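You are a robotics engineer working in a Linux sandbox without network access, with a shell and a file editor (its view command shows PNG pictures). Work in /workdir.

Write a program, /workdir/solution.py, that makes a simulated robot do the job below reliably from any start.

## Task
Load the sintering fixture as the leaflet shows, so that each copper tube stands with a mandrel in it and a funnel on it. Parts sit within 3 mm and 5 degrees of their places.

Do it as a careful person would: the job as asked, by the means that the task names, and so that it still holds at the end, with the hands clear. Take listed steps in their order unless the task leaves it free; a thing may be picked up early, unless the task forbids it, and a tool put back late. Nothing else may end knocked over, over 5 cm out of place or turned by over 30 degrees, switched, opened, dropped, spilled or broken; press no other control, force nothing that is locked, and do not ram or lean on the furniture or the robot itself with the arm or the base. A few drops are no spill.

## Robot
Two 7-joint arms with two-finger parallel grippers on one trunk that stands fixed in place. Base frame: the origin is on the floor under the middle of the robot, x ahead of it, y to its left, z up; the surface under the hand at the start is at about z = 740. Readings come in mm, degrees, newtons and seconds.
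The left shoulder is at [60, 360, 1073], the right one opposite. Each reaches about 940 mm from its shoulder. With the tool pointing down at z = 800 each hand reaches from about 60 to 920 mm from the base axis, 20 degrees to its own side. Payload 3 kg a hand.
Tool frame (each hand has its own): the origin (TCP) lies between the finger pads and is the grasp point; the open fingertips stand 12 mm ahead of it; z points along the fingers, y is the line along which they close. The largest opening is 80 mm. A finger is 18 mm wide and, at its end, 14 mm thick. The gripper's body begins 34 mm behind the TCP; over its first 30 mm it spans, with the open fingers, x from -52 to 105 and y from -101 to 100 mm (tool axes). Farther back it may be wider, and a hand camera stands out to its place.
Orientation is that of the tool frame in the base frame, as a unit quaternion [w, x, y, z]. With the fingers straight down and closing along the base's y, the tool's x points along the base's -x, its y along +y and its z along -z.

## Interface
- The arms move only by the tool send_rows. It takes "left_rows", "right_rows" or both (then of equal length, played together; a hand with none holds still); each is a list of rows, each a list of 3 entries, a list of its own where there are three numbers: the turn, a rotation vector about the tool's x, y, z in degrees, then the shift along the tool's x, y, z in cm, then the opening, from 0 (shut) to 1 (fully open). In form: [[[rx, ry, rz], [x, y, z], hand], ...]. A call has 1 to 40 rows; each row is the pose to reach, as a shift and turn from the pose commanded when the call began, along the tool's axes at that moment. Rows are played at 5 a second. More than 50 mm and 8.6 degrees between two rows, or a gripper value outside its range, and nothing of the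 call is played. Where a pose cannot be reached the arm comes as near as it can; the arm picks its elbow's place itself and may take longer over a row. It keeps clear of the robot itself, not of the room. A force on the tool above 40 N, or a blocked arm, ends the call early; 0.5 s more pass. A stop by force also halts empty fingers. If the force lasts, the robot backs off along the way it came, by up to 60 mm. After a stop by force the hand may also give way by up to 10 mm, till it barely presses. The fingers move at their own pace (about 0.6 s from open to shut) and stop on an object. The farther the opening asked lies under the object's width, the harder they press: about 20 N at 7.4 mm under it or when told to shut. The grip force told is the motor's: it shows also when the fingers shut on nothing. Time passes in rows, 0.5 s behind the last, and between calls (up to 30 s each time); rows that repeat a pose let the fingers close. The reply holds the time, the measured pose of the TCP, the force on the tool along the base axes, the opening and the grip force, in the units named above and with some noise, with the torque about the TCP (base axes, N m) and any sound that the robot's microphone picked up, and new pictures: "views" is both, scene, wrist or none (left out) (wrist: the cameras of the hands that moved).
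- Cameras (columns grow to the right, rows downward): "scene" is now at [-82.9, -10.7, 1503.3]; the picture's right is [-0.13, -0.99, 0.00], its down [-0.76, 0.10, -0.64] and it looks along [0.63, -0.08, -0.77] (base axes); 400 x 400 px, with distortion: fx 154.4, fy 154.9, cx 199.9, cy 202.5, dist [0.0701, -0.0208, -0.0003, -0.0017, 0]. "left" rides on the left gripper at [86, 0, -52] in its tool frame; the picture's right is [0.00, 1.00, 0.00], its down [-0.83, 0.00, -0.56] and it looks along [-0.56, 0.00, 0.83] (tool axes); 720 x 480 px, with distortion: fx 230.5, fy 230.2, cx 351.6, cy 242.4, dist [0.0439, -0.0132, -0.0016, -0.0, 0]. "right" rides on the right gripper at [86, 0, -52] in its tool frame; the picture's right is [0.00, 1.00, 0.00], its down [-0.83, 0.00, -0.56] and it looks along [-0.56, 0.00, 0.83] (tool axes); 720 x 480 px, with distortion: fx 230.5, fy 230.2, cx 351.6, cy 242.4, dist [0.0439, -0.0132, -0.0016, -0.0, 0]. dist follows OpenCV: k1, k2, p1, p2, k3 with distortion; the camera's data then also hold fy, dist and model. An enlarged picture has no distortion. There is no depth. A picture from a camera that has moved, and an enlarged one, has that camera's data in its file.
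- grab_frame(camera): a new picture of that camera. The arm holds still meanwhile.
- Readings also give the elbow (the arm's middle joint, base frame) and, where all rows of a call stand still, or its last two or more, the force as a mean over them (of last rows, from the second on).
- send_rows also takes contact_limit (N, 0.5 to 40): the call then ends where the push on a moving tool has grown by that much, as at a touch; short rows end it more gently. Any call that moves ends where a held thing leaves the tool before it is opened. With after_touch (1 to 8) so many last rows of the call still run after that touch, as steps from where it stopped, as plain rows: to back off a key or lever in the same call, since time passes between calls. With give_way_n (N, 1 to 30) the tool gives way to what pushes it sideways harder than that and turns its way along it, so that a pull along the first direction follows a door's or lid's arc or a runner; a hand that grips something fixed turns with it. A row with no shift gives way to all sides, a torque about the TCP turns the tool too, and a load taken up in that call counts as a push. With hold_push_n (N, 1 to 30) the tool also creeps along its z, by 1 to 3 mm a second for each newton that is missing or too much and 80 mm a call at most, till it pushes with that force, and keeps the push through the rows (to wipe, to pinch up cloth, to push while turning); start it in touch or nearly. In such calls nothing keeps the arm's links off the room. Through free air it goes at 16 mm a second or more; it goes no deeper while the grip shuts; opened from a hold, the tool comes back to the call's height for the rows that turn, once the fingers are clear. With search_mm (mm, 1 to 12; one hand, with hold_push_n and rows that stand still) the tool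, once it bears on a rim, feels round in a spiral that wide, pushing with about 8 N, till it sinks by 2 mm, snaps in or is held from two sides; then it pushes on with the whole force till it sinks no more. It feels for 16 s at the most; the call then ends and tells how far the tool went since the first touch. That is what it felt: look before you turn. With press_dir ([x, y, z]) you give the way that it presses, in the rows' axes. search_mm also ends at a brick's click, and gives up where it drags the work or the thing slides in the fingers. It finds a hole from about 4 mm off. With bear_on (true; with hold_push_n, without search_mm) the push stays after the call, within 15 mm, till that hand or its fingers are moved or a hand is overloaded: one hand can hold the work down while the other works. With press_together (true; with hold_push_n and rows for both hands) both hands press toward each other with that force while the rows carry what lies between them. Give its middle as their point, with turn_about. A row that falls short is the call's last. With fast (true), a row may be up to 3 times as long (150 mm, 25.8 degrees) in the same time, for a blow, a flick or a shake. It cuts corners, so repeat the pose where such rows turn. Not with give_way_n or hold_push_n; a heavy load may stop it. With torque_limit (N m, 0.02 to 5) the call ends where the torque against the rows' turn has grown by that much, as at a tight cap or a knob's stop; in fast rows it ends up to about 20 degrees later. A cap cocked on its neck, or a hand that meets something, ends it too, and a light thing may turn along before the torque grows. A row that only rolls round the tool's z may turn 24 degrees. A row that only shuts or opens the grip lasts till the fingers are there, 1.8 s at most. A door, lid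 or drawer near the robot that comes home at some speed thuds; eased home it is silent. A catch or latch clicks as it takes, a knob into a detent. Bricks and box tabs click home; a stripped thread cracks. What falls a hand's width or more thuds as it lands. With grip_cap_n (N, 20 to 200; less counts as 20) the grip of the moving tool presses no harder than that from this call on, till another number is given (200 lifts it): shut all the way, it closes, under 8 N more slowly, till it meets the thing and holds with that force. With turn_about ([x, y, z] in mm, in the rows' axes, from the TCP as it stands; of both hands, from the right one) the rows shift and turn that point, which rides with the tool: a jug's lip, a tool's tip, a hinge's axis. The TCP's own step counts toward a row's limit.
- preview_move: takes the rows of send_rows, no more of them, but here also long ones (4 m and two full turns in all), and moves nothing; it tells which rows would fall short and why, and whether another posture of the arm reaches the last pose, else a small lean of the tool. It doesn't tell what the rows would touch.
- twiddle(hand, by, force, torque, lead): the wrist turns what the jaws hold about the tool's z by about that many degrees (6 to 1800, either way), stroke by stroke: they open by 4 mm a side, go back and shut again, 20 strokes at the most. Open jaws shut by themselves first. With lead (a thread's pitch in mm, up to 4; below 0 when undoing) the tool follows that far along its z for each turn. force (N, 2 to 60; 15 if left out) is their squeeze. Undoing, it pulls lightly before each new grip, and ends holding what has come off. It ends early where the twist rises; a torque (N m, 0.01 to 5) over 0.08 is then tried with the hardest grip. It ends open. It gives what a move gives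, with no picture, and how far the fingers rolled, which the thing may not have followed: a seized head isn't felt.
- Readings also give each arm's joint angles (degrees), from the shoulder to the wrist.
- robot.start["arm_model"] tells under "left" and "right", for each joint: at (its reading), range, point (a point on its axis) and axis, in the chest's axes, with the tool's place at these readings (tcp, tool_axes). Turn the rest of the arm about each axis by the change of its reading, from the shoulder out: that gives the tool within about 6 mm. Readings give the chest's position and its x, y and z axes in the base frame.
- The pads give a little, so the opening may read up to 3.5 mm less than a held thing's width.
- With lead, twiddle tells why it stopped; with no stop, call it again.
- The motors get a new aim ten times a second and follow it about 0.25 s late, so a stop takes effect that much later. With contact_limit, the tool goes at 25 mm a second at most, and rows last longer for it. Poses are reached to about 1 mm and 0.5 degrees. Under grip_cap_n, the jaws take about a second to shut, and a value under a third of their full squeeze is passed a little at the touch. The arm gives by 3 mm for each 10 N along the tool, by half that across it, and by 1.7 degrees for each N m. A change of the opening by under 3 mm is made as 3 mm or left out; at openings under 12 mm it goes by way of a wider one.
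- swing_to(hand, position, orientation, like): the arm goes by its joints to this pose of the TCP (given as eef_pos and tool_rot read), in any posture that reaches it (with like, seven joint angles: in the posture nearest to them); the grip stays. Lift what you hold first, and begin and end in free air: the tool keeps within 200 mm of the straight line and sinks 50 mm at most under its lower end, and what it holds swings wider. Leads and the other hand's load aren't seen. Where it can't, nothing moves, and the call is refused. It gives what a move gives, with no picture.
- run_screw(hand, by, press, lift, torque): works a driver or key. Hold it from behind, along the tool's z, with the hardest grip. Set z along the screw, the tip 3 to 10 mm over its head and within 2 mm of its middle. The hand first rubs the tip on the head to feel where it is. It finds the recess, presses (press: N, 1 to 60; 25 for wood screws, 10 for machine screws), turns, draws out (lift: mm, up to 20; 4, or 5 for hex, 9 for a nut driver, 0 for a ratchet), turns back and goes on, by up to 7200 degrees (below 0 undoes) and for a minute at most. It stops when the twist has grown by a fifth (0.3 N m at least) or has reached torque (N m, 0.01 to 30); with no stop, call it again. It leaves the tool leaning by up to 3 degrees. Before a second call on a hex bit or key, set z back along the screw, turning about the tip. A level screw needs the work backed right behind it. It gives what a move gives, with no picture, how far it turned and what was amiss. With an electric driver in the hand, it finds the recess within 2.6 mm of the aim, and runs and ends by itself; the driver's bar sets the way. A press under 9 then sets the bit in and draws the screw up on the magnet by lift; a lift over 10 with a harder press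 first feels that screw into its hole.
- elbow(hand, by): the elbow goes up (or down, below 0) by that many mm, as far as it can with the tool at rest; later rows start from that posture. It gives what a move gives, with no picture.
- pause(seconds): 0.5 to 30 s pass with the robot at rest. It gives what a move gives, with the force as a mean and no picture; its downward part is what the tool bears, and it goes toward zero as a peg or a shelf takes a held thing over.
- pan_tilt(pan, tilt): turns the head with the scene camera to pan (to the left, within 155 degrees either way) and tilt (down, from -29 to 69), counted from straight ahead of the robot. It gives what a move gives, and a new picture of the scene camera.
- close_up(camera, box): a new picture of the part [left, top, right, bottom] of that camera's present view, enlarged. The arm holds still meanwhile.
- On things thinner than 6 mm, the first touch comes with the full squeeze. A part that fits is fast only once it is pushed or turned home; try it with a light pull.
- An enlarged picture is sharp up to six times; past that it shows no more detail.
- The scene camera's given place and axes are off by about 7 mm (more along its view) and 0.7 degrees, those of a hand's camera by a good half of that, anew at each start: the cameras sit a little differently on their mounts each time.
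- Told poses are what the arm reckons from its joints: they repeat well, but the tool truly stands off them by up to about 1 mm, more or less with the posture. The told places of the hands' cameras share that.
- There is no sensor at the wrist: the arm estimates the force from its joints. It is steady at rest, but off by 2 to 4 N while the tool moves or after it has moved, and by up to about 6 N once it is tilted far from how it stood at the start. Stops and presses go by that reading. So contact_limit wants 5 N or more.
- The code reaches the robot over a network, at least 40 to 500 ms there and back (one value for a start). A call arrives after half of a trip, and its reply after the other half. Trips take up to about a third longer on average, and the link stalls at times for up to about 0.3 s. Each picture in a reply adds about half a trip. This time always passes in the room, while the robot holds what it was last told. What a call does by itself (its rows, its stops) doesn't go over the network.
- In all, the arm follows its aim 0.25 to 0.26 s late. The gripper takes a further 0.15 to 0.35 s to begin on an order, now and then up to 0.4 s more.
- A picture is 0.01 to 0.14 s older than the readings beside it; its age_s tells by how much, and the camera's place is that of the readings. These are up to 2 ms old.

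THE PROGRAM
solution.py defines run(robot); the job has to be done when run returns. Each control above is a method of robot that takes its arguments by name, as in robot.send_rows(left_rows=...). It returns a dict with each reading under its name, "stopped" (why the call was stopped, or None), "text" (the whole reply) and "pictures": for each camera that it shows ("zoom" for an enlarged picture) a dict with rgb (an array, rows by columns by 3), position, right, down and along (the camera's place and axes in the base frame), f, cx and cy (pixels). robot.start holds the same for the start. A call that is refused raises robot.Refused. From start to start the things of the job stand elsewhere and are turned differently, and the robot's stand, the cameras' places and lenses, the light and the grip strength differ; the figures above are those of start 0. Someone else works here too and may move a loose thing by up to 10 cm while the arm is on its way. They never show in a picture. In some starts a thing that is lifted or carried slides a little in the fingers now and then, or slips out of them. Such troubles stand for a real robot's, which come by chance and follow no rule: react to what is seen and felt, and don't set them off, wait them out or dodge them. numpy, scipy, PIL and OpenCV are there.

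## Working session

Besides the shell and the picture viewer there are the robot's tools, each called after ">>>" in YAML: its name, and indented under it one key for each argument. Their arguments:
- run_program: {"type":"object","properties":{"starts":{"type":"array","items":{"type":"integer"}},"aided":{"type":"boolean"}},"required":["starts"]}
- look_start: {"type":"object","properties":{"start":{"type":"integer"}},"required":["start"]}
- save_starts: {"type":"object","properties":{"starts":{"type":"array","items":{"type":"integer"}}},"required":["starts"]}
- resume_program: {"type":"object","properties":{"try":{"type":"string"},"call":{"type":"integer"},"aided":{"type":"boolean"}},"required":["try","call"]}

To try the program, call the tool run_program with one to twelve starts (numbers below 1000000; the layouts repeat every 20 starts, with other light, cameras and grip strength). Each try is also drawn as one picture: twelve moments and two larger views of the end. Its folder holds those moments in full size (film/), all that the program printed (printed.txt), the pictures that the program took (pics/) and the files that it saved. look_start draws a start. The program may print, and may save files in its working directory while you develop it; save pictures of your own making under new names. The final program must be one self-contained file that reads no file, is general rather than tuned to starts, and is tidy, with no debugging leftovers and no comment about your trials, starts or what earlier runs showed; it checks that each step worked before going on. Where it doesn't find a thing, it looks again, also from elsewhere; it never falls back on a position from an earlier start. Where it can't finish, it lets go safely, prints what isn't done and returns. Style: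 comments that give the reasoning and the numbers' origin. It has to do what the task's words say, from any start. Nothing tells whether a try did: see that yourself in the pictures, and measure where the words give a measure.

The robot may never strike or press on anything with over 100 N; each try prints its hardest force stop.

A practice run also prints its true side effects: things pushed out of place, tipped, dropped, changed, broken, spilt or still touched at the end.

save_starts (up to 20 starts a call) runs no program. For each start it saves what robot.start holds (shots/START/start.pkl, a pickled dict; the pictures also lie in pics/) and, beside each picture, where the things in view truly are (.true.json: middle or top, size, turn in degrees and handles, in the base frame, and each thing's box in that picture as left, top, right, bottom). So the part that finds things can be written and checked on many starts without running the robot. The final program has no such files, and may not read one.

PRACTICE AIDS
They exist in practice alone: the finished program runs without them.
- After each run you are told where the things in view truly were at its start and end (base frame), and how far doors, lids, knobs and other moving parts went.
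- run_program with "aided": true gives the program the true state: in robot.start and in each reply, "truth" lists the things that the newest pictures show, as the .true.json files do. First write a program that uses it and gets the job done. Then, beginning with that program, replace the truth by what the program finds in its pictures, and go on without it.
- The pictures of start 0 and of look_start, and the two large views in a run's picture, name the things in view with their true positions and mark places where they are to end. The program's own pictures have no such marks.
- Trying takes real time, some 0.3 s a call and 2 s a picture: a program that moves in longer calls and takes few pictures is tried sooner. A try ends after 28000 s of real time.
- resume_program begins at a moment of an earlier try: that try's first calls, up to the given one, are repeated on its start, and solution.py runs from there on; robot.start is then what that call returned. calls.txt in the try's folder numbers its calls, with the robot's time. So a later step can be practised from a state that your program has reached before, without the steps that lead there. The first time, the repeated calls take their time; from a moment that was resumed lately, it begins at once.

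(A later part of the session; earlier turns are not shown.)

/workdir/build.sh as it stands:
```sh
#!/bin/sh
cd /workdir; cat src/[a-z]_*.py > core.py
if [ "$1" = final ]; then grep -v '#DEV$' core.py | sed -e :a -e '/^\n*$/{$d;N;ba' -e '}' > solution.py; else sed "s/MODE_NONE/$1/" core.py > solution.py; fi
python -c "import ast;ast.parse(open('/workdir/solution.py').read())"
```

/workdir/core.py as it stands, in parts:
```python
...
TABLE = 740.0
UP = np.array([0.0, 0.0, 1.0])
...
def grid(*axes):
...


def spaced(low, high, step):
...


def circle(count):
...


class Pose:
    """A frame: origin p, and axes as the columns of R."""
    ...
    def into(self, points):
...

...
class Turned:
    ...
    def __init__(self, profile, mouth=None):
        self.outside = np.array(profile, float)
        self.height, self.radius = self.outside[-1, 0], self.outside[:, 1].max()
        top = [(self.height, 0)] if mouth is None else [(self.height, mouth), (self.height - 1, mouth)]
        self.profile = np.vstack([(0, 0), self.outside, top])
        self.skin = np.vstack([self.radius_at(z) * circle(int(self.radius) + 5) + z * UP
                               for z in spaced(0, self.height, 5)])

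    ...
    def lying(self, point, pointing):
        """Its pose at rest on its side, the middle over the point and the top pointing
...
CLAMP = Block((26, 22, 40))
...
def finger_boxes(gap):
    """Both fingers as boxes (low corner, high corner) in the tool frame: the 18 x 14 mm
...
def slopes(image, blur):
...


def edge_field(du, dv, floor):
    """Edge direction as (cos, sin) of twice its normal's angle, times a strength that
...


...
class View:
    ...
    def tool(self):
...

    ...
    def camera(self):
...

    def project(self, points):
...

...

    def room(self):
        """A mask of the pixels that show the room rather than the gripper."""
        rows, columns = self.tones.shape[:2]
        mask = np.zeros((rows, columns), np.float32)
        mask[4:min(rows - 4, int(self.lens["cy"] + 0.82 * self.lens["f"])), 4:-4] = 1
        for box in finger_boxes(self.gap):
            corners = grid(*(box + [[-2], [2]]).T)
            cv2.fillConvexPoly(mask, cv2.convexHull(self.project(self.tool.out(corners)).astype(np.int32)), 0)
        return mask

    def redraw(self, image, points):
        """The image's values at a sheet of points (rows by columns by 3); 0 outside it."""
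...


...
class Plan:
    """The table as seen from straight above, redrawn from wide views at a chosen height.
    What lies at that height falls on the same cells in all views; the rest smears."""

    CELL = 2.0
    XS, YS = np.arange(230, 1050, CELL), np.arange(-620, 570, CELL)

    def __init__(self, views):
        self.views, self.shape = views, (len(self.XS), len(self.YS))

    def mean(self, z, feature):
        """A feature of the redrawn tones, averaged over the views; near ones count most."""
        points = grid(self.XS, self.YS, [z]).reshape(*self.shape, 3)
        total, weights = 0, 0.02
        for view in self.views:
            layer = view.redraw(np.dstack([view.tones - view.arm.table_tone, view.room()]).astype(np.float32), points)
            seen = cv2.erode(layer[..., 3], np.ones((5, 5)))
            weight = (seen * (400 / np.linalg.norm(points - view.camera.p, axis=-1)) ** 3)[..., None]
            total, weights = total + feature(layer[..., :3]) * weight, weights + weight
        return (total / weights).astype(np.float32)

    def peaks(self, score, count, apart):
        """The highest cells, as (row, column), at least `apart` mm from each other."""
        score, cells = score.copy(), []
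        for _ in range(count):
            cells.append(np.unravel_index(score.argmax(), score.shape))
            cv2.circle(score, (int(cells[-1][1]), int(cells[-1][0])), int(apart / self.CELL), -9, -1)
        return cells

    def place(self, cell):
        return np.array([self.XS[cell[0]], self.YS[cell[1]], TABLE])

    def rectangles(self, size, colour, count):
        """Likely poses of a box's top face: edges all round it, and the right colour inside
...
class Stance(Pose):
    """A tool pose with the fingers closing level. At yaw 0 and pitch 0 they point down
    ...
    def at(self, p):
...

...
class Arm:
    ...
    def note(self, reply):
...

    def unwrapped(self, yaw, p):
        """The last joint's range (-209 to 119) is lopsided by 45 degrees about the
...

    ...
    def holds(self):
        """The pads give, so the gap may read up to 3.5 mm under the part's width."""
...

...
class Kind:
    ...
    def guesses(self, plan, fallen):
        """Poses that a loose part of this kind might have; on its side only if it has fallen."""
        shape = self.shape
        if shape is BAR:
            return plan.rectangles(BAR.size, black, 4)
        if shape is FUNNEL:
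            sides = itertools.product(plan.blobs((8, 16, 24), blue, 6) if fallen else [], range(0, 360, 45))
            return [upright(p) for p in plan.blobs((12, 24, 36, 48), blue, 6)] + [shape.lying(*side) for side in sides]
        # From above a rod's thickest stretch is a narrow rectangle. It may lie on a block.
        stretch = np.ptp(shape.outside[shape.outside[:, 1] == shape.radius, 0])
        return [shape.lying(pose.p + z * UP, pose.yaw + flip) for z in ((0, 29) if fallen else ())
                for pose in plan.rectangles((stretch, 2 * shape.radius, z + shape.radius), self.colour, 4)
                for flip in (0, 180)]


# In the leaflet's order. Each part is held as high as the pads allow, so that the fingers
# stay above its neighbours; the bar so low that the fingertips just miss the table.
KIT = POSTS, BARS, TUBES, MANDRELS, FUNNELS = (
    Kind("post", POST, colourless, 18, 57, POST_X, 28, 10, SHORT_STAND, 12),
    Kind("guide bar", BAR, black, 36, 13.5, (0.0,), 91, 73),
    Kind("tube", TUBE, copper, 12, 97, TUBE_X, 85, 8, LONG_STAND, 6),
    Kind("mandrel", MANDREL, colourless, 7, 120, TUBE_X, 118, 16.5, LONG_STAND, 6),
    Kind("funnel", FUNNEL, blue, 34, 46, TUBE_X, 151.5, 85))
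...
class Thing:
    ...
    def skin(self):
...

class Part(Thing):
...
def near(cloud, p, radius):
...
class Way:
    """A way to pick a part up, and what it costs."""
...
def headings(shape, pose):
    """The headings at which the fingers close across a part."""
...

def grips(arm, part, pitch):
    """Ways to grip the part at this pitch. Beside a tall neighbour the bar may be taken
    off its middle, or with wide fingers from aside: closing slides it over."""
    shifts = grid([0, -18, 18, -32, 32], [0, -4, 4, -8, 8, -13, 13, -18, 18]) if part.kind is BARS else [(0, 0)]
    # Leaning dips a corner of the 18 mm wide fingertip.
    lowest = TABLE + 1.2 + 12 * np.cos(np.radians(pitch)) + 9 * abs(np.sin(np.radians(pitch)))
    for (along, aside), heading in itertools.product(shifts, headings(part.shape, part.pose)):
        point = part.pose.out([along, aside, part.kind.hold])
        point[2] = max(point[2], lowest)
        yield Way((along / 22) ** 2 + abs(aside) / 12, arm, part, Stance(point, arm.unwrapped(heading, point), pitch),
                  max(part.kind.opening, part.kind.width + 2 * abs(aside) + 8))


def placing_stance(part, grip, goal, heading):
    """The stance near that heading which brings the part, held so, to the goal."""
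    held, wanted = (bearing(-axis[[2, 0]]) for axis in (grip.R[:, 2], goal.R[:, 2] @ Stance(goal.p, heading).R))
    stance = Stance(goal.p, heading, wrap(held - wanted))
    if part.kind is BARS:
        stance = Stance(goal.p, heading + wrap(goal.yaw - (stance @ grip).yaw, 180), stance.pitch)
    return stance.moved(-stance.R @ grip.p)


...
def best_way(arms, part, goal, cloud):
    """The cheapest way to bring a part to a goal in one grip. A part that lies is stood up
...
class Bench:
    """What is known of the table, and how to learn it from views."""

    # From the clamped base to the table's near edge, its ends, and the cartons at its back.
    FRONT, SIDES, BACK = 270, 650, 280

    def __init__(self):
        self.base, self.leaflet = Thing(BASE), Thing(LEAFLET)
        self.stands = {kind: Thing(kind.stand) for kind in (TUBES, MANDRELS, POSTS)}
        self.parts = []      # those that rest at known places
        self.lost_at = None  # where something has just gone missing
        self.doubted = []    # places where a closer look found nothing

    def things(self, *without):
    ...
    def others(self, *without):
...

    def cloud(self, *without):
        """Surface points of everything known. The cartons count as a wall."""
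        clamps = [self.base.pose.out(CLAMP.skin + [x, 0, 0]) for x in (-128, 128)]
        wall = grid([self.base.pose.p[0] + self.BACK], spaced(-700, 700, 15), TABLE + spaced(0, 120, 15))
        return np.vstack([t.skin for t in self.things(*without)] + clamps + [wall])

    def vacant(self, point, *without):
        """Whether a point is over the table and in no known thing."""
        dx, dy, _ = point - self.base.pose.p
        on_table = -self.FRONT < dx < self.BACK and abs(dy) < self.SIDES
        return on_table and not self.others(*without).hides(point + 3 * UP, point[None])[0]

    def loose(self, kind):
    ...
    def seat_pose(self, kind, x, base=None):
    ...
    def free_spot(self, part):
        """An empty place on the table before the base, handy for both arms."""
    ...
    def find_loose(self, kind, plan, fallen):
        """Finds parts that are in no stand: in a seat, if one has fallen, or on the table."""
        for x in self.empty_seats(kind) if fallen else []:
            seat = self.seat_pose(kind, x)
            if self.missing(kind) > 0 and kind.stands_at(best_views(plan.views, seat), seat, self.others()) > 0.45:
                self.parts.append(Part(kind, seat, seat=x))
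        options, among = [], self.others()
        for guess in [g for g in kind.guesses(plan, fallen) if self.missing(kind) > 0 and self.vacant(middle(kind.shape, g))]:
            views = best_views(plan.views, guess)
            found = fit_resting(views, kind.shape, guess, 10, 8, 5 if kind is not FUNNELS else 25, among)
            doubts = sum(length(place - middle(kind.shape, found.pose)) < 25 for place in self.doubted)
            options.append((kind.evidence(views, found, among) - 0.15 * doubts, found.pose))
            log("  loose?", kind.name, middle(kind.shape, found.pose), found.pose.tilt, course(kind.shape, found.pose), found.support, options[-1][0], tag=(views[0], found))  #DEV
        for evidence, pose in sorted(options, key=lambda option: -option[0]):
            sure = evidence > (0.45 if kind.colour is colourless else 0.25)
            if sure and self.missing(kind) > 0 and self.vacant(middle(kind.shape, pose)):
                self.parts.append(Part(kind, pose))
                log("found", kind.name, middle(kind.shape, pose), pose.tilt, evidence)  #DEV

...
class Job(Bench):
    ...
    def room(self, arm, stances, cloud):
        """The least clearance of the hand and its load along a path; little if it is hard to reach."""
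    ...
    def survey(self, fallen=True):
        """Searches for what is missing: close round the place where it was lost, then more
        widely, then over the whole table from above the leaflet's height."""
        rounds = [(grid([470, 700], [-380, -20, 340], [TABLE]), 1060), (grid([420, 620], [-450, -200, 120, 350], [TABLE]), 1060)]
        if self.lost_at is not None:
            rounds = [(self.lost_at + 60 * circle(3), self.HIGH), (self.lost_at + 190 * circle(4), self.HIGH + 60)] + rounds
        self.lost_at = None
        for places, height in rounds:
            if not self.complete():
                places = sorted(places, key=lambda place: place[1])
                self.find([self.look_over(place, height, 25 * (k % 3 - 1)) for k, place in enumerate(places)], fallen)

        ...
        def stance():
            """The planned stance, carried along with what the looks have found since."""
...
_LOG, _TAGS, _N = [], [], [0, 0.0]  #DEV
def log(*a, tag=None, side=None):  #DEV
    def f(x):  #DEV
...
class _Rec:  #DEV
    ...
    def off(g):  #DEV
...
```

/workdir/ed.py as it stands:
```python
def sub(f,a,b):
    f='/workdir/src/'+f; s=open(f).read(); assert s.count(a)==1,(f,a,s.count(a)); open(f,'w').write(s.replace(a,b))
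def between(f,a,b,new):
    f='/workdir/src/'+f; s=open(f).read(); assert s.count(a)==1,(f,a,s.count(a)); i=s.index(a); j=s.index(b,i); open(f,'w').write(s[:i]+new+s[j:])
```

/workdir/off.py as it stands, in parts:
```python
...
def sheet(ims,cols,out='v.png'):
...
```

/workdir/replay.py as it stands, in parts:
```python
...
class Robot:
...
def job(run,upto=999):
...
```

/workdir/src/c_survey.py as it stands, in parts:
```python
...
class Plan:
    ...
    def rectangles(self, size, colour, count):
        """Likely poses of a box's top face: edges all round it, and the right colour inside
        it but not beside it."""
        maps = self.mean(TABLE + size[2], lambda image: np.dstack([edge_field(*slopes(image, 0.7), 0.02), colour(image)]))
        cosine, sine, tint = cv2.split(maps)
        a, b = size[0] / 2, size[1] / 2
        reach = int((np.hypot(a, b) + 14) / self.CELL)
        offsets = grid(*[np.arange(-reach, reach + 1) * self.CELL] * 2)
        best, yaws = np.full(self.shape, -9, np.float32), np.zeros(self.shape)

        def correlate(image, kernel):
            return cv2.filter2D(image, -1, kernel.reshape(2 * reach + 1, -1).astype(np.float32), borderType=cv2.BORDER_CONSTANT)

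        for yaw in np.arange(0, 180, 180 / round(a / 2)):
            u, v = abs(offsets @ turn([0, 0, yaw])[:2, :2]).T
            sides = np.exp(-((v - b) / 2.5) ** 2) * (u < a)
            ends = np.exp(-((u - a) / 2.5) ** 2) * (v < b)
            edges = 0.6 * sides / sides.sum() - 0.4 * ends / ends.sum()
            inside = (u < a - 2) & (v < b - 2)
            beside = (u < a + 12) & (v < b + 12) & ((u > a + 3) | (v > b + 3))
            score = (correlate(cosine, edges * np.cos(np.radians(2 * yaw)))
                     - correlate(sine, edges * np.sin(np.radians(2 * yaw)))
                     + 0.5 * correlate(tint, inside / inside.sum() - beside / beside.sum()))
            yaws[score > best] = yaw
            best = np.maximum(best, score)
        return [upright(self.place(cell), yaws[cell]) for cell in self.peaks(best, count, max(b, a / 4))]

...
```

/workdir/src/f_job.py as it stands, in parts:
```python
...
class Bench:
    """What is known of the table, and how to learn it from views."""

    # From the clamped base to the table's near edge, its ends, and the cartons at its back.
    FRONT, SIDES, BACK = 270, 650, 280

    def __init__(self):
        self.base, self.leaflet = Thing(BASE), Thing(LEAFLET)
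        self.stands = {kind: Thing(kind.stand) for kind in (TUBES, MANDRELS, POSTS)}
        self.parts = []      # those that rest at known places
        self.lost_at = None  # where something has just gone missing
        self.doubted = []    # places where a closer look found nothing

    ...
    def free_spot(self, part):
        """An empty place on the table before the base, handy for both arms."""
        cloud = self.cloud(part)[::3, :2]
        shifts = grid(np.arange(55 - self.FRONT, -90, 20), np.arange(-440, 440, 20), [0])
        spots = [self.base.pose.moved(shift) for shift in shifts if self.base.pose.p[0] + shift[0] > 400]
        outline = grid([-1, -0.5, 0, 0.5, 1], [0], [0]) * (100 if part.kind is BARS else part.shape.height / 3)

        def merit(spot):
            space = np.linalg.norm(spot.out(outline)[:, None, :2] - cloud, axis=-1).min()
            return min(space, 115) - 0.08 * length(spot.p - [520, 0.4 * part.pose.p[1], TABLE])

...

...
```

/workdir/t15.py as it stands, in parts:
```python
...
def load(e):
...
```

View /workdir/v.png

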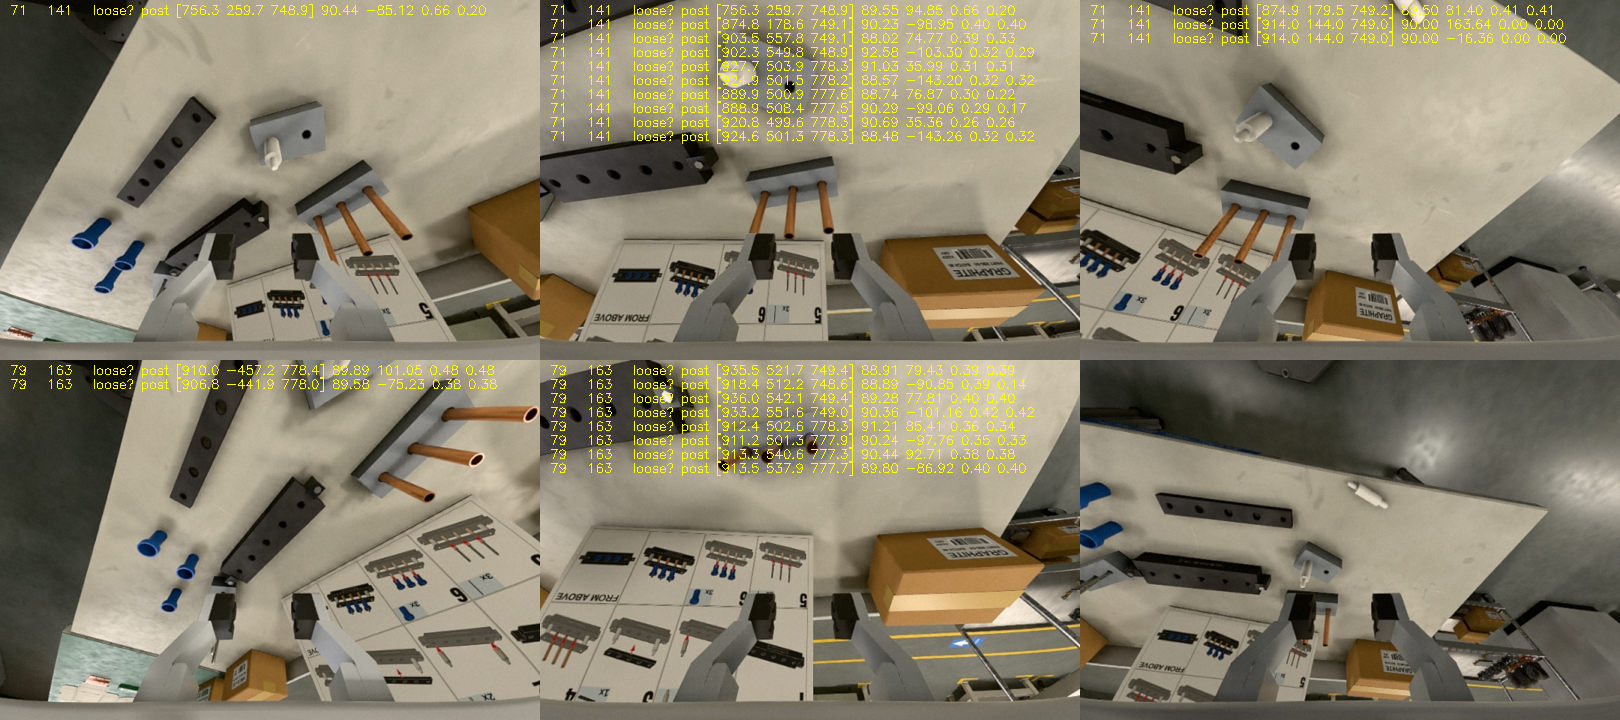

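```bash
cd /workdir && cat > t22.py <<'EOF'
import replay,core,sys,cv2,numpy as np
from core import *
ims=[]
for run,upto in (('019_start31',50),('019_start34',50),('019_start38',50)):
    got=[]
    old=core.Bench.find
    def find(self,views,fallen): got.append(views); return old(self,views,fallen)
    core.Bench.find=find
    j=replay.job(run,upto); core.Bench.find=old
    p=Plan(got[0]); m=p.mean(TABLE,lambda i:i)
    im=np.clip(np.dstack([m[...,0]+m[...,1]/2,m[...,0]+m[...,2],m[...,0]-m[...,1]/2])*110+190,0,255).astype(np.uint8).copy()
    b=j.base.pose.p; print(run,b,j.leaflet.pose.p,len(got[0]))
    c=lambda x,y:(int((y-Plan.YS[0])/2),int((x-Plan.XS[0])/2))
    cv2.rectangle(im,c(b[0]-270,b[1]-650),c(b[0]+280,b[1]+650),(0,0,255))
    ims.append(im[::-1,::-1])
cv2.imwrite('v.png',np.hstack(ims))
EOF
python t22.py
```

```text
019_start31 [ 6.60458124e+02 -5.35630590e-01  7.40000000e+02] [851.61284746  68.56602454 740.00084404] 10
019_start34 [609.89973576 -49.4832371  740.        ] [760.42043314 -91.24806336 739.92306042] 10
019_start38 [710.60707385 -49.54278672 740.        ] [873.75052476  31.30959696 739.95471722] 10
```

View /workdir/v.png

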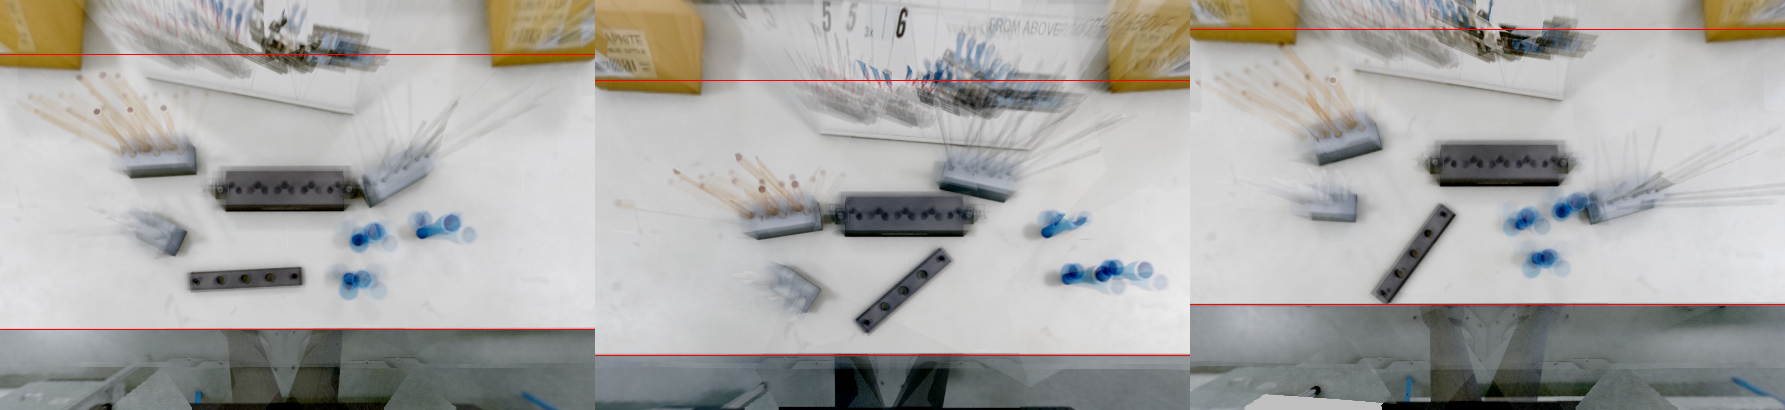

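```bash
cd /workdir && for f in runs/*/log.txt; do d=$(dirname $f); if ! grep -q "DROP " $f; then grep -H -i "SLIPPED" $f | cut -c1-160; fi; done; ls runs | wc -l; ls runs | tr '\n' ' '; grep -il "slip" runs/*/printed.txt
```

```text
runs/010_start0/log.txt:129   221 SLIPPED [582.6 294.0 887.7] 0.00 clock: 220.6
runs/011_start15/log.txt:145   285 SLIPPED [751.5 -346.4 911.0] [0.6 1.9 45.5] 0.00 []
runs/012_start0/log.txt:106   184 SLIPPED [583.0 206.8 887.1] [1.0 0.8 44.0] 0.00 []
runs/012_start2/log.txt:219   379 SLIPPED [466.1 18.5 830.7] [-0.4 -0.7 44.9] 22.90 []
runs/018_start30/log.txt:164   294 SLIPPED [546.3 291.6 888.3] [0.0 0.1 45.5] 0.00 []
58
002_start0 003_start0 004_start0 005_start0 006_start0 007_start0 008_start1 008_start10 008_start12 008_start13 008_start14 008_start2 008_start3 008_start6 008_start7 008_start9 009_start0 010_start0 011_start0 011_start1 011_start12 011_start15 011_start2 011_start3 011_start4 011_start5 011_start6 011_start7 011_start8 011_start9 012_start0 012_start12 012_start15 012_start2 012_start3 012_start9 013_start13 013_start17 013_start19 013_start4 013_start6 014_start0 015_start12 015_start13 015_start15 015_start19 015_start9 016_start12 017_start12 018_start21 018_start25 018_start27 018_start28 018_start30 019_start31 019_start34 019_start36 019_start38 runs/010_start0/printed.txt
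```

```bash
cd /workdir && python - <<'EOF'
from ed import *
sub('b_vision.py','''    def room(self):
        """A mask of the pixels that show the room rather than the gripper."""
''','''    def room(self, known=()):
        """A mask of the pixels that show the room, but for the gripper and the known clouds."""
''')
sub('b_vision.py','''        for box in finger_boxes(self.gap):
            corners = grid(*(box + [[-2], [2]]).T)
            cv2.fillConvexPoly(mask, cv2.convexHull(self.project(self.tool.out(corners)).astype(np.int32)), 0)
        return mask
''','''        fingers = [self.tool.out(grid(*(box + [[-2], [2]]).T)) for box in finger_boxes(self.gap)]
        for cloud in (*fingers, *known):
            ahead = cloud[self.camera.into(cloud)[:, 2] > 10]
            if len(ahead) > 2:
                cv2.fillConvexPoly(mask, cv2.convexHull(self.project(ahead).astype(np.int32)), 0)
        return mask
''')
between('c_survey.py','''    CELL = 2.0''','''    def peaks''','''    CELL = 2.0

    def __init__(self, views, low=(230, -620), high=(1050, 570), known=()):
        """It spans from `low` to `high`, and leaves the known clouds out."""
        self.views, self.masks = views, [view.room(known) for view in views]
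        self.xs, self.ys = (np.arange(a, b, self.CELL) for a, b in zip(low, high))
        self.shape = len(self.xs), len(self.ys)

    def mean(self, z, feature):
        """A feature of the redrawn tones, averaged over the views; near ones count most."""
        points = grid(self.xs, self.ys, [z]).reshape(*self.shape, 3)
        total, weights = 0, 0.02
        for view, mask in zip(self.views, self.masks):
            layer = view.redraw(np.dstack([view.tones - view.arm.table_tone, mask]).astype(np.float32), points)
            seen = cv2.erode(layer[..., 3], np.ones((5, 5)))
            weight = (seen * (400 / np.linalg.norm(points - view.camera.p, axis=-1)) ** 3)[..., None]
            total, weights = total + feature(layer[..., :3]) * weight, weights + weight
        return (total / weights).astype(np.float32)

''')
sub('c_survey.py','self.XS[cell[0]], self.YS[cell[1]]','self.xs[cell[0]], self.ys[cell[1]]')
EOF
sh build.sh; cat > t23.py <<'EOF'
import replay,core,sys,cv2,numpy as np,pickle,rv
from core import *
# replays with the recorded solution, keeps the views and bench state at each search
import importlib.util
def states(run):
    spec=importlib.util.spec_from_file_location('old',f'runs/{run}/solution.py'); old=importlib.util.module_from_spec(spec); spec.loader.exec_module(old)
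    out=[]; f=old.Bench.find
    def find(self,views,fallen):
        if fallen:
            P=lambda p:p and (p.p,p.R)
            out.append(dict(n=old._N[0],views=[dict(n=v.lens['n'],arm=v.arm.name,gap=v.gap,mount=P(v.arm.mount),bias=v.arm.bias,tone=v.arm.table_tone) for v in views],
              base=P(self.base.pose),leaflet=P(self.leaflet.pose),stands={k.name:P(t.pose) for k,t in self.stands.items()},
              parts=[(p.kind.name,P(p.pose),P(p.hole),p.seat) for p in self.parts]))
        return f(self,views,fallen)
    old.Bench.find=find
    replay.core=old
    if 'DROP' in old.MODE:
        L=[int(l.split()[0]) for l in open(f'runs/{run}/log.txt') if ' DROP ' in l]; S=[int(l.split()[0]) for l in open(f'runs/{run}/log.txt') if ' SLIPPED ' in l]
        def inject(job,arm,part,goal):
            for a in L:
                if 0<=a-old._N[0]<=2:
                    b=min(s for s in S if s>=a)
                    while old._N[0]<b: arm.note(arm.robot.send_rows())
                    arm.aim=arm.tool; arm.stance=arm.stance.at(arm.tool.p); raise old.Slipped
        old.inject_drop=inject
    replay.job(run); return out
if __name__=='__main__':
    for run in sys.argv[1:]:
        s=states(run); pickle.dump(s,open(f'runs/{run}/states.pkl','wb')); print(run,[(x['n'],len(x['views'])) for x in s])
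EOF
python t23.py 019_start31 019_start34 019_start38
```

```text
the hand can't get at a post
019_start31 [(71, 3), (79, 4)]
the hand can't get at a post
019_start34 [(85, 3), (98, 4), (120, 6)]
a post can't be found
019_start38 [(71, 3), (79, 4), (101, 6), (127, 8), (168, 6), (194, 8)]
```

```bash
cd /workdir && python - <<'EOF'
from ed import *
between('e_plan.py','''        # From above a rod's thickest stretch''','''

# In the leaflet's order.''','''        # From above, a rod's thickest stretch is a narrow rectangle.
        stretch = np.ptp(shape.outside[shape.outside[:, 1] == shape.radius, 0])
        places = plan.rectangles((stretch, 2 * shape.radius, shape.radius), self.colour, 6) if fallen else []
        return [shape.lying(pose.p, pose.yaw + flip) for pose in places for flip in (0, 180)]
''')
sub('f_job.py','FRONT, SIDES, BACK = 270, 650, 280','FRONT, SIDES, BACK = 270, 650, 235')
sub('f_job.py','''        options, among = [], self.others()
        for guess in''','''        options, among = [], self.others()
        if fallen:  # a pale rod shows faintly, so all that is known is left out of the search
            x, y, _ = self.base.pose.p
            plan = Plan(plan.views, (x - self.FRONT, y - self.SIDES), (x + self.BACK, y + self.SIDES), self.clouds())
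        for guess in''')
between('f_job.py','''    def cloud(self, *without):''','''    def vacant''','''    def clouds(self, *without):
        """Surface points of each known thing."""
        clamps = [self.base.pose.out(CLAMP.skin + [x, 0, 0]) for x in (-128, 128)]
        return [t.skin for t in self.things(*without)] + clamps

    def cloud(self, *without):
        """All of them together. The cartons count as a wall."""
        wall = grid([self.base.pose.p[0] + self.BACK], spaced(-700, 700, 15), TABLE + spaced(0, 120, 15))
        return np.vstack([*self.clouds(*without), wall])

''')
EOF
sh build.sh; cat > t24.py <<'EOF'
import off,core,sys,cv2,numpy as np,pickle,time
from core import *
def bench(s):
    b=Bench(); P=lambda p:p and Pose(*p); K={k.name:k for k in KIT}
    b.base.pose,b.leaflet.pose=P(s['base']),P(s['leaflet'])
    for k,p in s['stands'].items(): b.stands[K[k]].pose=P(p)
    b.parts=[Part(K[k],P(p),P(h),x) for k,p,h,x in s['parts']]
    return b
if __name__=='__main__':
  ims=[]
  for run in sys.argv[1:]:
    for s in pickle.load(open(f'runs/{run}/states.pkl','rb'))[:3]:
        b=bench(s); views=[off.view(run,v) for v in s['views']]; core._LOG.clear(); t=time.time()
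        x,y,_=b.base.pose.p
        p=Plan(views,(x-b.FRONT,y-b.SIDES),(x+b.BACK,y+b.SIDES),b.clouds()); m=p.mean(TABLE+6,lambda i:i)
        b.find(views,True); print(run,s['n'],round(time.time()-t))
        L=[l[10:].split() for l in core._LOG]; 
        print('\n'.join(l[10:] for l in core._LOG if 'found' in l or ('loose?' in l and float(l.split()[-1])>.33)))
        im=np.clip(np.dstack([m[...,0]+m[...,1]/2,m[...,0]+m[...,2],m[...,0]-m[...,1]/2])*160+170,0,255).astype(np.uint8).copy()
        for tg in core._TAGS:
            q=tg['pose'][0]; cv2.circle(im,(int((q[1]-p.ys[0])/2),int((q[0]-p.xs[0])/2)),2,(0,0,255),-1)
        core._TAGS.clear(); ims.append(im[::-1,::-1][:252,:650])
  off.sheet(ims,3)
EOF
python t24.py 019_start31 019_start34 019_start38
```

```text
019_start31 71 8
  loose? post [448.8 649.7 749.2] 90.20 -0.45 0.38 0.38
019_start31 79 7
  loose? post [434.2 -638.3 748.9] 90.07 0.10 0.49 0.49
  loose? post [422.3 -645.0 749.2] 87.81 -174.72 0.45 0.45
  loose? post [415.5 314.8 748.9] 89.38 67.99 0.57 0.57
  loose? post [415.3 313.9 749.4] 89.81 -111.01 0.66 0.66
  loose? post [479.3 -638.4 748.9] 89.99 0.12 0.51 0.51
  loose? post [451.3 -637.8 748.9] 89.82 179.91 0.48 0.48
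  loose? post [497.2 -639.0 749.0] 89.87 -0.03 0.52 0.52
  loose? post [477.4 -638.3 748.9] 89.92 179.80 0.50 0.50
  loose? post [586.3 -637.5 749.0] 89.76 -0.16 0.51 0.51
  loose? post [570.1 -637.9 749.0] 90.13 179.57 0.52 0.52
  loose? post [576.0 -638.4 749.0] 89.86 0.03 0.51 0.51
  loose? post [561.9 -638.3 748.9] 90.14 179.54 0.52 0.52
found post [415.3 313.9 749.4] 89.81 0.66
019_start34 85 7
  loose? post [679.7 -106.5 748.9] 89.78 167.31 0.40 0.40
  loose? post [619.5 598.4 749.3] 87.36 5.62 0.36 0.36
  loose? post [630.7 597.1 749.0] 88.75 5.00 0.36 0.36
019_start34 98 10

019_start34 120 10
  loose? post [744.0 -190.4 748.6] 89.32 79.32 0.36 0.36
  loose? post [740.1 -210.1 747.0] 89.67 -93.90 0.39 0.39
  loose? post [742.2 -183.3 747.6] 89.67 85.40 0.40 0.40
  loose? post [743.7 -199.2 747.8] 90.06 -87.17 0.40 0.40
  loose? post [740.7 -204.2 746.5] 90.72 84.27 0.41 0.41
  loose? post [740.1 -210.8 746.9] 89.48 -93.93 0.39 0.39
  loose? post [741.8 -187.0 747.5] 89.85 85.23 0.36 0.36
  loose? post [742.1 -182.7 747.5] 88.74 -93.32 0.39 0.39
019_start38 71 7

019_start38 79 8
  loose? post [737.4 -685.1 748.9] 90.27 0.90 0.39 0.39
  loose? post [719.2 -684.6 748.8] 90.03 -179.91 0.46 0.46
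  loose? post [677.4 -684.4 748.9] 89.94 0.37 0.43 0.43
  loose? post [655.1 -683.5 748.8] 89.85 -179.70 0.46 0.46
  loose? post [471.3 -683.1 748.8] 89.44 -1.43 0.42 0.42
  loose? post [511.8 -685.5 748.9] 90.12 0.36 0.49 0.49
  loose? post [501.6 -685.7 749.0] 90.21 179.45 0.45 0.45
  loose? post [538.2 -686.6 749.0] 90.43 1.03 0.51 0.51
  loose? post [520.4 -686.7 749.1] 90.42 178.84 0.49 0.49
found post [538.2 -686.6 749.0] 90.43 0.51
019_start38 101 9
```

View /workdir/v.png

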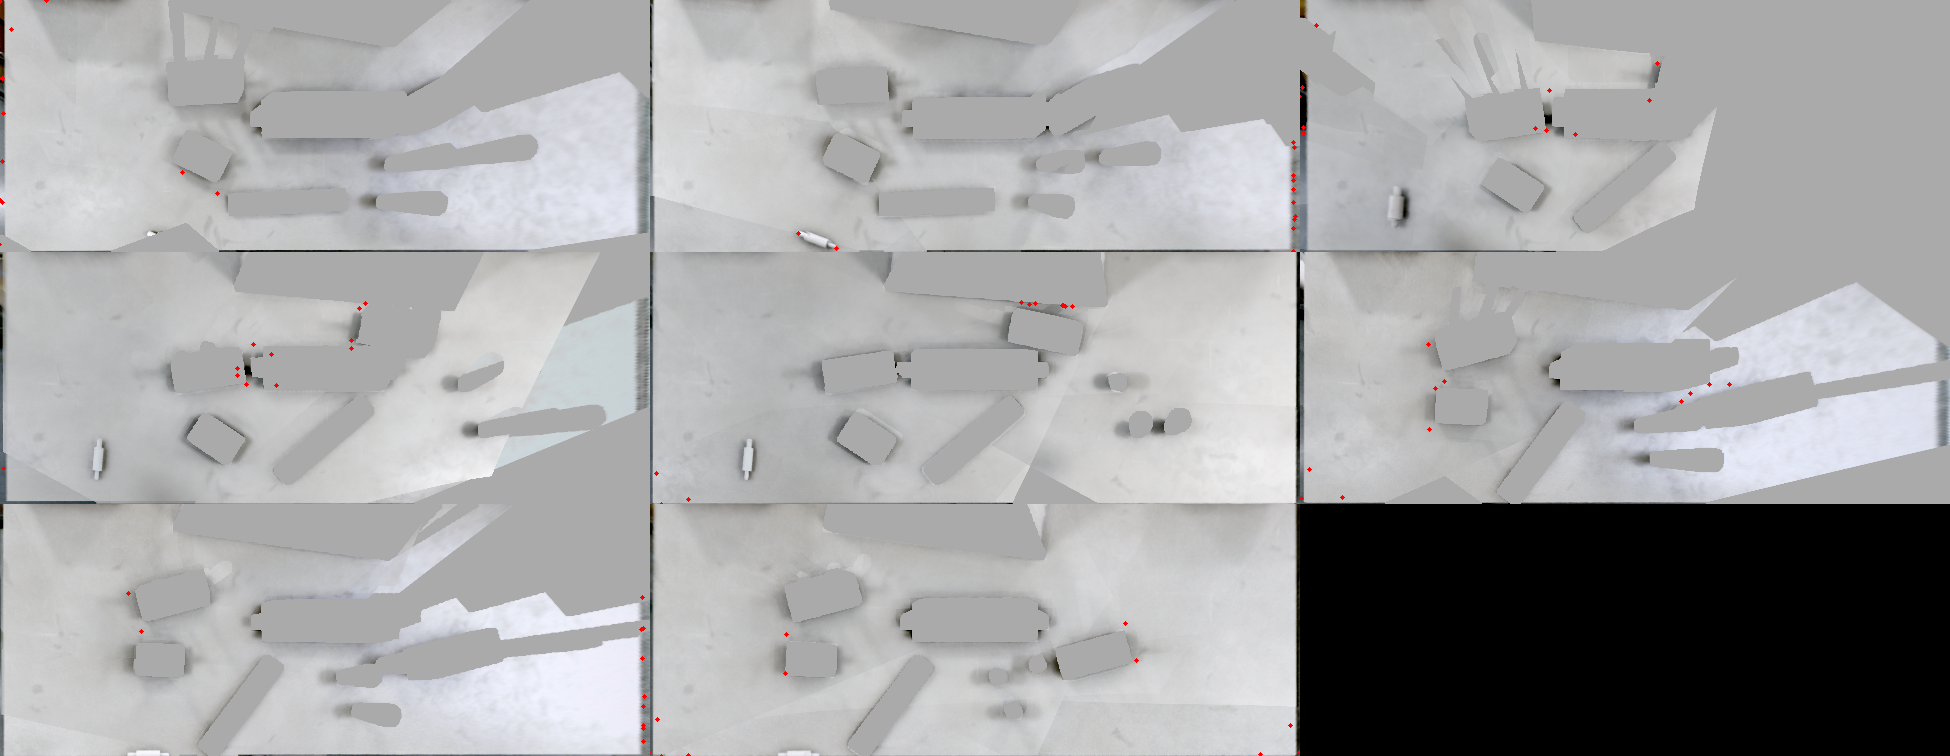

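```bash
cd /workdir && python - <<'EOF'
from ed import *
sub('c_survey.py','''        maps = self.mean(TABLE + size[2], lambda image: np.dstack([edge_field(*slopes(image, 0.7), 0.02), colour(image)]))
        cosine, sine, tint = cv2.split(maps)
''','''        plain = colour(np.zeros(3))
        cosine, sine, tint = cv2.split(self.mean(
            TABLE + size[2], lambda image: np.dstack([edge_field(*slopes(image, 0.7), 0.02), colour(image) - plain])))
''')
sub('f_job.py','''    # From the clamped base to the table's near edge, its ends, and the cartons at its back.
    FRONT, SIDES, BACK = 270, 650, 235''','''    # From the clamped base to just short of the table's near edge, of its ends, and of the
    # cartons at its back.
    FRONT, SIDES, BACK = 260, 615, 235''')
sub('f_job.py','np.arange(55 - self.FRONT, -90, 20)','np.arange(45 - self.FRONT, -90, 20)')
EOF
sh build.sh; python t24.py 019_start31 019_start34 019_start38
```

```text
019_start31 71 7

019_start31 79 9
  loose? post [415.5 314.8 748.9] 89.38 67.96 0.57 0.57
  loose? post [415.3 313.9 749.5] 89.82 -111.02 0.66 0.66
found post [415.3 313.9 749.5] 89.82 0.66
019_start34 85 8
  loose? post [429.9 404.0 748.7] 89.87 -3.16 0.55 0.55
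  loose? post [429.8 404.7 748.4] 89.17 176.15 0.56 0.56
  loose? post [428.9 392.8 749.0] 91.14 -6.08 0.42 0.42
  loose? post [428.2 392.8 749.2] 88.02 173.84 0.41 0.41
  loose? post [429.4 392.8 749.2] 90.41 -4.16 0.40 0.40
  loose? post [428.5 393.0 749.0] 90.50 169.68 0.40 0.40
  loose? post [429.2 392.7 749.0] 89.05 -9.76 0.40 0.40
  loose? post [428.9 392.9 749.0] 91.12 -6.10 0.42 0.42
  loose? post [428.4 392.9 749.2] 88.17 174.05 0.40 0.40
  loose? post [429.9 403.8 748.8] 89.88 -3.13 0.55 0.55
  loose? post [429.8 404.5 748.6] 89.14 176.18 0.56 0.56
found post [429.8 404.7 748.4] 89.17 0.56
019_start34 98 10
  loose? post [429.9 403.1 749.3] 88.58 -5.22 0.57 0.57
  loose? post [429.7 403.0 749.4] 90.09 175.01 0.64 0.64
found post [429.7 403.0 749.4] 90.09 0.64
019_start34 120 9
  loose? post [429.6 403.1 749.8] 88.43 -4.91 0.57 0.57
  loose? post [429.5 403.0 749.8] 91.58 174.99 0.66 0.66
found post [429.5 403.0 749.8] 91.58 0.66
019_start38 71 8

019_start38 79 10

019_start38 101 9
```

```bash
cd /workdir && python - <<'EOF'
from ed import *
between('e_plan.py','''def grips(arm, part, pitch):''','''def placing_stance''','''def holds(part):
    """Points of a part at which it may be gripped, as (cost, point, opening). Beside a tall
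    neighbour the bar may be taken off its middle, or with wide fingers from aside: closing
    slides it over. A fallen rod may be taken anywhere on its thickest stretch."""
    kind = part.kind
    if kind is BARS:
        return [((along / 22) ** 2 + abs(aside) / 12, [along, aside, kind.hold], max(kind.opening, kind.width + 2 * abs(aside) + 8))
                for along, aside in grid([0, -18, 18, -32, 32], [0, -4, 4, -8, 8, -13, 13, -18, 18])]
    lowest = kind.thick[0] + 10 if kind.stand and part.pose.tilt > 20 else kind.hold
    return [((kind.hold - z) / 30, z * UP, kind.opening) for z in spaced(kind.hold, lowest, 25)]


def grips(arm, part, pitch):
    """Ways to grip the part at this pitch. Leaning dips a corner of the 18 mm wide fingertip."""
    lowest = TABLE + 1.2 + 12 * np.cos(np.radians(pitch)) + 9 * abs(np.sin(np.radians(pitch)))
    for (cost, hold, opening), heading in itertools.product(holds(part), headings(part.shape, part.pose)):
        point = part.pose.out(hold)
        point[2] = max(point[2], lowest)
        yield Way(cost, arm, part, Stance(point, arm.unwrapped(heading, point), pitch), opening)


''')
sub('e_plan.py','''        stretch = np.ptp(shape.outside[shape.outside[:, 1] == shape.radius, 0])
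        places = plan.rectangles((stretch, 2''','''        places = plan.rectangles((np.ptp(shape.thickest), 2''')
sub('e_plan.py','kind.thick[0] + 10','part.shape.thickest[0] + 10')
sub('a_geometry.py','''        top = [(self.height, 0)]''','''        self.thickest = self.outside[self.outside[:, 1] == self.radius, 0]  # where that stretch begins and ends
        top = [(self.height, 0)]''')
sub('f_job.py','''        if self.lost_at is not None:
            rounds = [(self.lost_at + 60 * circle(3), self.HIGH), (self.lost_at + 190 * circle(4), self.HIGH + 60)] + rounds
''','''        if self.lost_at is not None:
            short = self.lost_at - [70, 0, 0]  # the camera looks ahead of the hand
            rounds = [(short + 70 * circle(3), self.HIGH), (short + 190 * circle(4), self.HIGH + 60)] + rounds
''')
EOF
sh build.sh; cat > t25.py <<'EOF'
import replay,core,sys,numpy as np,pickle,time,t24,rv
from core import *
run=sys.argv[1]; s=pickle.load(open(f'runs/{run}/states.pkl','rb'))[0]
rng=np.random.default_rng(0)
for kind in (POSTS,TUBES,MANDRELS,FUNNELS):
    b=t24.bench(s); j=Job(replay.Robot(run,0)); j.__dict__.update(b.__dict__)
    for k in KIT[:KIT.index(kind)]:
        j.parts=[p for p in j.parts if p.kind is not k]+[Part(k,j.seat_pose(k,x),seat=x) for x in k.xs]
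    home=j.loose(kind)[0].pose.p; j.parts.remove(j.loose(kind)[0]); cloud=j.cloud(); res=[]; t=time.time()
    while len(res)<40:
        p=home+np.r_[rng.normal(0,60 if kind is FUNNELS else 110,2),0]; p[2]=TABLE; pose=kind.shape.lying(p,rng.uniform(-180,180)); part=Part(kind,pose)
        if not j.vacant(p+5*UP) or np.linalg.norm(part.skin[:,None]-near(cloud,p,100),axis=-1).min(initial=99)<3 or not j.vacant(part.skin[0]+5*UP) or not j.vacant(part.skin[-1]+5*UP): continue
        w=best_way(j.arms,part,j.seat_pose(kind,kind.xs[-1]),cloud); c2=c3=0
        if not w.part:
            spot=j.free_spot(part); goals=[part.shape.lying(spot.p,a) for a in (90,-90)]
            w2,g=min(((best_way(j.arms,part,g,cloud),g) for g in goals),key=lambda o:o[0]); c2=w2.cost
            c3=best_way(j.arms,Part(kind,g),j.seat_pose(kind,kind.xs[-1]),cloud).cost
        res.append((w.cost,c2,c3,w.stance.pitch if w.part else 0,np.linalg.norm(part.skin[:,None]-near(cloud,p,200),axis=-1).min(initial=99)))
    r=np.array(res); d=np.isfinite(r[:,0]); sh=~d&np.isfinite(r[:,1])
    print(kind.name,round(time.time()-t),'direct',d.sum(),np.round(np.percentile(r[d,0],[10,50,90]),1) if d.any() else '',np.unique(r[d,3],return_counts=True),'shift',sh.sum(),np.round(r[sh,2],1),'none',np.round(r[~d&~sh,4]))
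EOF
python t25.py 019_start31; python t25.py 019_start38
```

```text
post 29 direct 9 [11.  11.4 12.9] (array([-48.]), array([9])) shift 21 [11.4 11.4 11.3 11.3 11.4 11.4 11.4 11.3 11.4 11.4 11.3 11.4 11.3 11.3 11.3 11.4 11.4 11.3 11.3 11.3 11.3] none [ 9. 10. 27.  8. 29.  7. 20.  3. 21. 13.]
tube 53 direct 7 [ 6.1  6.6 10.1] (array([-36., -24.]), array([5, 2])) shift 26 [5.5 6.8 5.5 5.5 5.9 5.5 5.9 5.9 5.5 5.9 6.8 6.8 5.9 6.8 5.5 6.8 6.8 5.5 6.8 5.5 5.5 6.8 6.5 5.5 5.5 6.8] none [12. 25. 46.  8. 10. 50.  3.]
mandrel 47 direct 12 [5.7 6.7 7.4] (array([-36., -24.]), array([8, 4])) shift 21 [5.2 6.  6.2 5.4 6.  5.4 5.4 5.2 5.4 6.  5.2 5.4 6.  5.4 5.4 5.2 4.9 4.9 6.2 6.2 5.4] none [ 7.  9. 31. 31. 26. 38. 14.]
funnel 26 direct 4 [5.2 7.7 9.3] (array([-48., -36., -24.]), array([1, 1, 2])) shift 23 [6.3 3.9 6.3 3.9 6.3 6.3 6.3 3.9 3.9 3.9 6.3 6.3 3.9 6.3 3.9 6.3 6.3 6.3 3.9 6.3 6.3 6.3 6.3] none [38. 15. 15.  8. 21. 32. 35. 11. 20.  3. 18. 23. 11.]
post 27 direct 13 [ 6.   8.9 11.8] (array([-48., -36.]), array([7, 6])) shift 20 [5.9 5.9 5.9 5.5 5.9 5.5 5.5 5.5 5.9 5.5 5.9 5.9 5.5 5.5 5.9 5.9 5.9 5.9 5.5 5.9] none [10. 33. 14. 22. 10. 33. 17.]
tube 53 direct 4 [6.2 6.5 7. ] (array([-36.]), array([4])) shift 27 [ 5.5 10.4  5.5  5.5  5.5  9.2  9.2  5.5  9.2  9.2  5.5  5.5  9.2  9.2  5.5  9.2  inf  inf  9.2  9.2 10.4  inf  5.5  inf  7.1  5.5  5.5] none [ 8.  5.  3.  9. 27. 29. 16. 13. 25.]
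mandrel 48 direct 12 [ 8.2  8.9 11.5] (array([-48., -36.]), array([3, 9])) shift 25 [8.4 5.3 8.4 8.5 8.9 5.3 8.9 8.9 8.9 8.4 8.9 8.5 8.9 8.9 8.9 8.4 5.3 8.9 5.3 8.5 8.4 8.4 8.9 8.9 8.4] none [10.  8. 10.]
funnel 18 direct 21 [4.1 7.8 8.2] (array([-48., -36., -24.]), array([9, 7, 5])) shift 13 [6.5 4.2 6.5 4.2 6.5 4.2 4.2 6.5 4.2 4.2 4.2 4.2 6.5] none [10. 33.  8. 22. 16. 15.]
```

```bash
cd /workdir && ls shots | tr '\n' ' '; ls shots/3 shots/3/pics; python -c "
import json
for t in json.load(open('shots/3/pics/000_scene.true.json')): print(t)" 2>&1 | cut -c1-200 | head -20; grep -l "true.json" t*.py ds.py
```

```text
0 1 10 11 12 13 14 15 16 17 18 19 2 3 4 5 6 7 8 9 shots/3:
pics
start.pkl

shots/3/pics:
000_left.json
000_left.png
000_left.true.json
000_right.json
000_right.png
000_right.true.json
000_scene.json
000_scene.png
000_scene.true.json
time_s
things
```

```bash
cd /workdir && python -c "
import json
for t in json.load(open('shots/3/pics/000_scene.true.json'))['things']: print(t)" 2>&1 | cut -c1-220 | head -22; cat ds.py | head -20
```

```text
{'name': 'ceramic post', 'centre': [505.0, 152.0, 792.0], 'size': [18.0, 18.0, 81.0], 'yaw': -99.0, 'tilt': 0, 'foot_top_z': [752.0, 833.0], 'box': [156, 201, 161, 210]}
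{'name': 'ceramic post', 'centre': [498.0, 109.0, 792.0], 'size': [18.0, 18.0, 81.0], 'yaw': -99.0, 'tilt': 0, 'foot_top_z': [752.0, 833.0], 'box': [164, 202, 169, 210]}
{'name': 'guide bar', 'centre': [757.0, 1.0, 746.0], 'size': [220.0, 36.0, 12.0], 'yaw': 90.0, 'tilt': 0, 'foot_top_z': [740.0, 752.0], 'box': [167, 176, 200, 184]}
{'name': 'swaged tube', 'centre': [722.0, 271.0, 801.0], 'size': [12.0, 12.0, 110.0], 'yaw': -120.0, 'tilt': 0, 'foot_top_z': [746.0, 856.0], 'box': [138, 173, 144, 184]}
{'name': 'swaged tube', 'centre': [700.0, 233.0, 801.0], 'size': [12.0, 12.0, 110.0], 'yaw': -120.0, 'tilt': 0, 'foot_top_z': [746.0, 856.0], 'box': [143, 175, 149, 187]}
{'name': 'swaged tube', 'centre': [678.0, 195.0, 801.0], 'size': [12.0, 12.0, 110.0], 'yaw': -120.0, 'tilt': 0, 'foot_top_z': [746.0, 856.0], 'box': [149, 177, 155, 189]}
{'name': 'steel mandrel', 'centre': [568.0, -207.0, 813.0], 'size': [7.0, 7.0, 135.0], 'yaw': -97.0, 'tilt': 0, 'foot_top_z': [746.0, 881.0]}
{'name': 'steel mandrel', 'centre': [563.0, -251.0, 813.0], 'size': [7.0, 7.0, 135.0], 'yaw': -97.0, 'tilt': 0, 'foot_top_z': [746.0, 881.0]}
{'name': 'steel mandrel', 'centre': [558.0, -295.0, 813.0], 'size': [7.0, 7.0, 135.0], 'yaw': -97.0, 'tilt': 0, 'foot_top_z': [746.0, 881.0]}
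{'name': 'powder funnel', 'centre': [608.0, 53.0, 765.0], 'size': [34.0, 34.0, 50.0], 'yaw': 38.0, 'tilt': 0, 'foot_top_z': [740.0, 790.0], 'box': [173, 189, 179, 198]}
{'name': 'powder funnel', 'centre': [560.0, -49.0, 765.0], 'size': [34.0, 34.0, 50.0], 'yaw': -138.0, 'tilt': 0, 'foot_top_z': [740.0, 790.0], 'box': [190, 194, 196, 202]}
{'name': 'powder funnel', 'centre': [618.0, -404.0, 765.0], 'size': [34.0, 34.0, 50.0], 'yaw': -4.0, 'tilt': 0, 'foot_top_z': [740.0, 790.0], 'box': [245, 182, 250, 191]}
{'name': 'post stand', 'centre': [502.0, 131.0, 755.0], 'size': [88.0, 56.0, 30.0], 'yaw': -99.0, 'tilt': 0, 'foot_top_z': [740.0, 770.0], 'box': [155, 205, 172, 216]}
{'name': 'tube stand', 'centre': [700.0, 233.0, 755.0], 'size': [132.0, 56.0, 30.0], 'yaw': -120.0, 'tilt': 0, 'foot_top_z': [740.0, 770.0], 'box': [137, 180, 160, 195]}
{'name': 'mandrel stand', 'centre': [563.0, -251.0, 755.0], 'size': [132.0, 56.0, 30.0], 'yaw': -97.0, 'tilt': 0, 'foot_top_z': [740.0, 770.0], 'box': [214, 192, 237, 202]}
import pickle,dev,time
from core import *
np.set_printoptions(precision=2,suppress=True,linewidth=200)
class A:
    def __init__(s,name): s.name=name; s.mount=MOUNT; s.gap=80; s.table_tone=np.zeros(3); s.bias=np.zeros(3)
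SET=(2,3,6,7,9,10,12,13,14)
def load(s,run='008'):
    L=pickle.load(open(f'/workdir/runs/{run}_start{s}/log.pkl','rb')); arms={h:A(h) for h in('left','right')}; out=[]
    for h,tag,gap,pic,eef in L:
        arms[h].gap=gap; v=View(pic,arms[h]); v.tag=tag; v.eef=eef; out.append(v)
    for v in out[:2]: v.arm.table_tone=table_tone(v)
    return arms,out
def draw(v,items,scale=1):
    im=cv2.resize(v.lens['rgb'][:,:,::-1],None,fx=scale,fy=scale,interpolation=cv2.INTER_CUBIC)
    for shape,pose in items:
        t=Trace(v,shape,pose,-1e9)
        for u in t.uv: cv2.circle(im,tuple(np.rint(((u+.5)*scale-.5)*16).astype(int).tolist()),12,(0,0,255),-1,cv2.LINE_AA,4)
    return im
```

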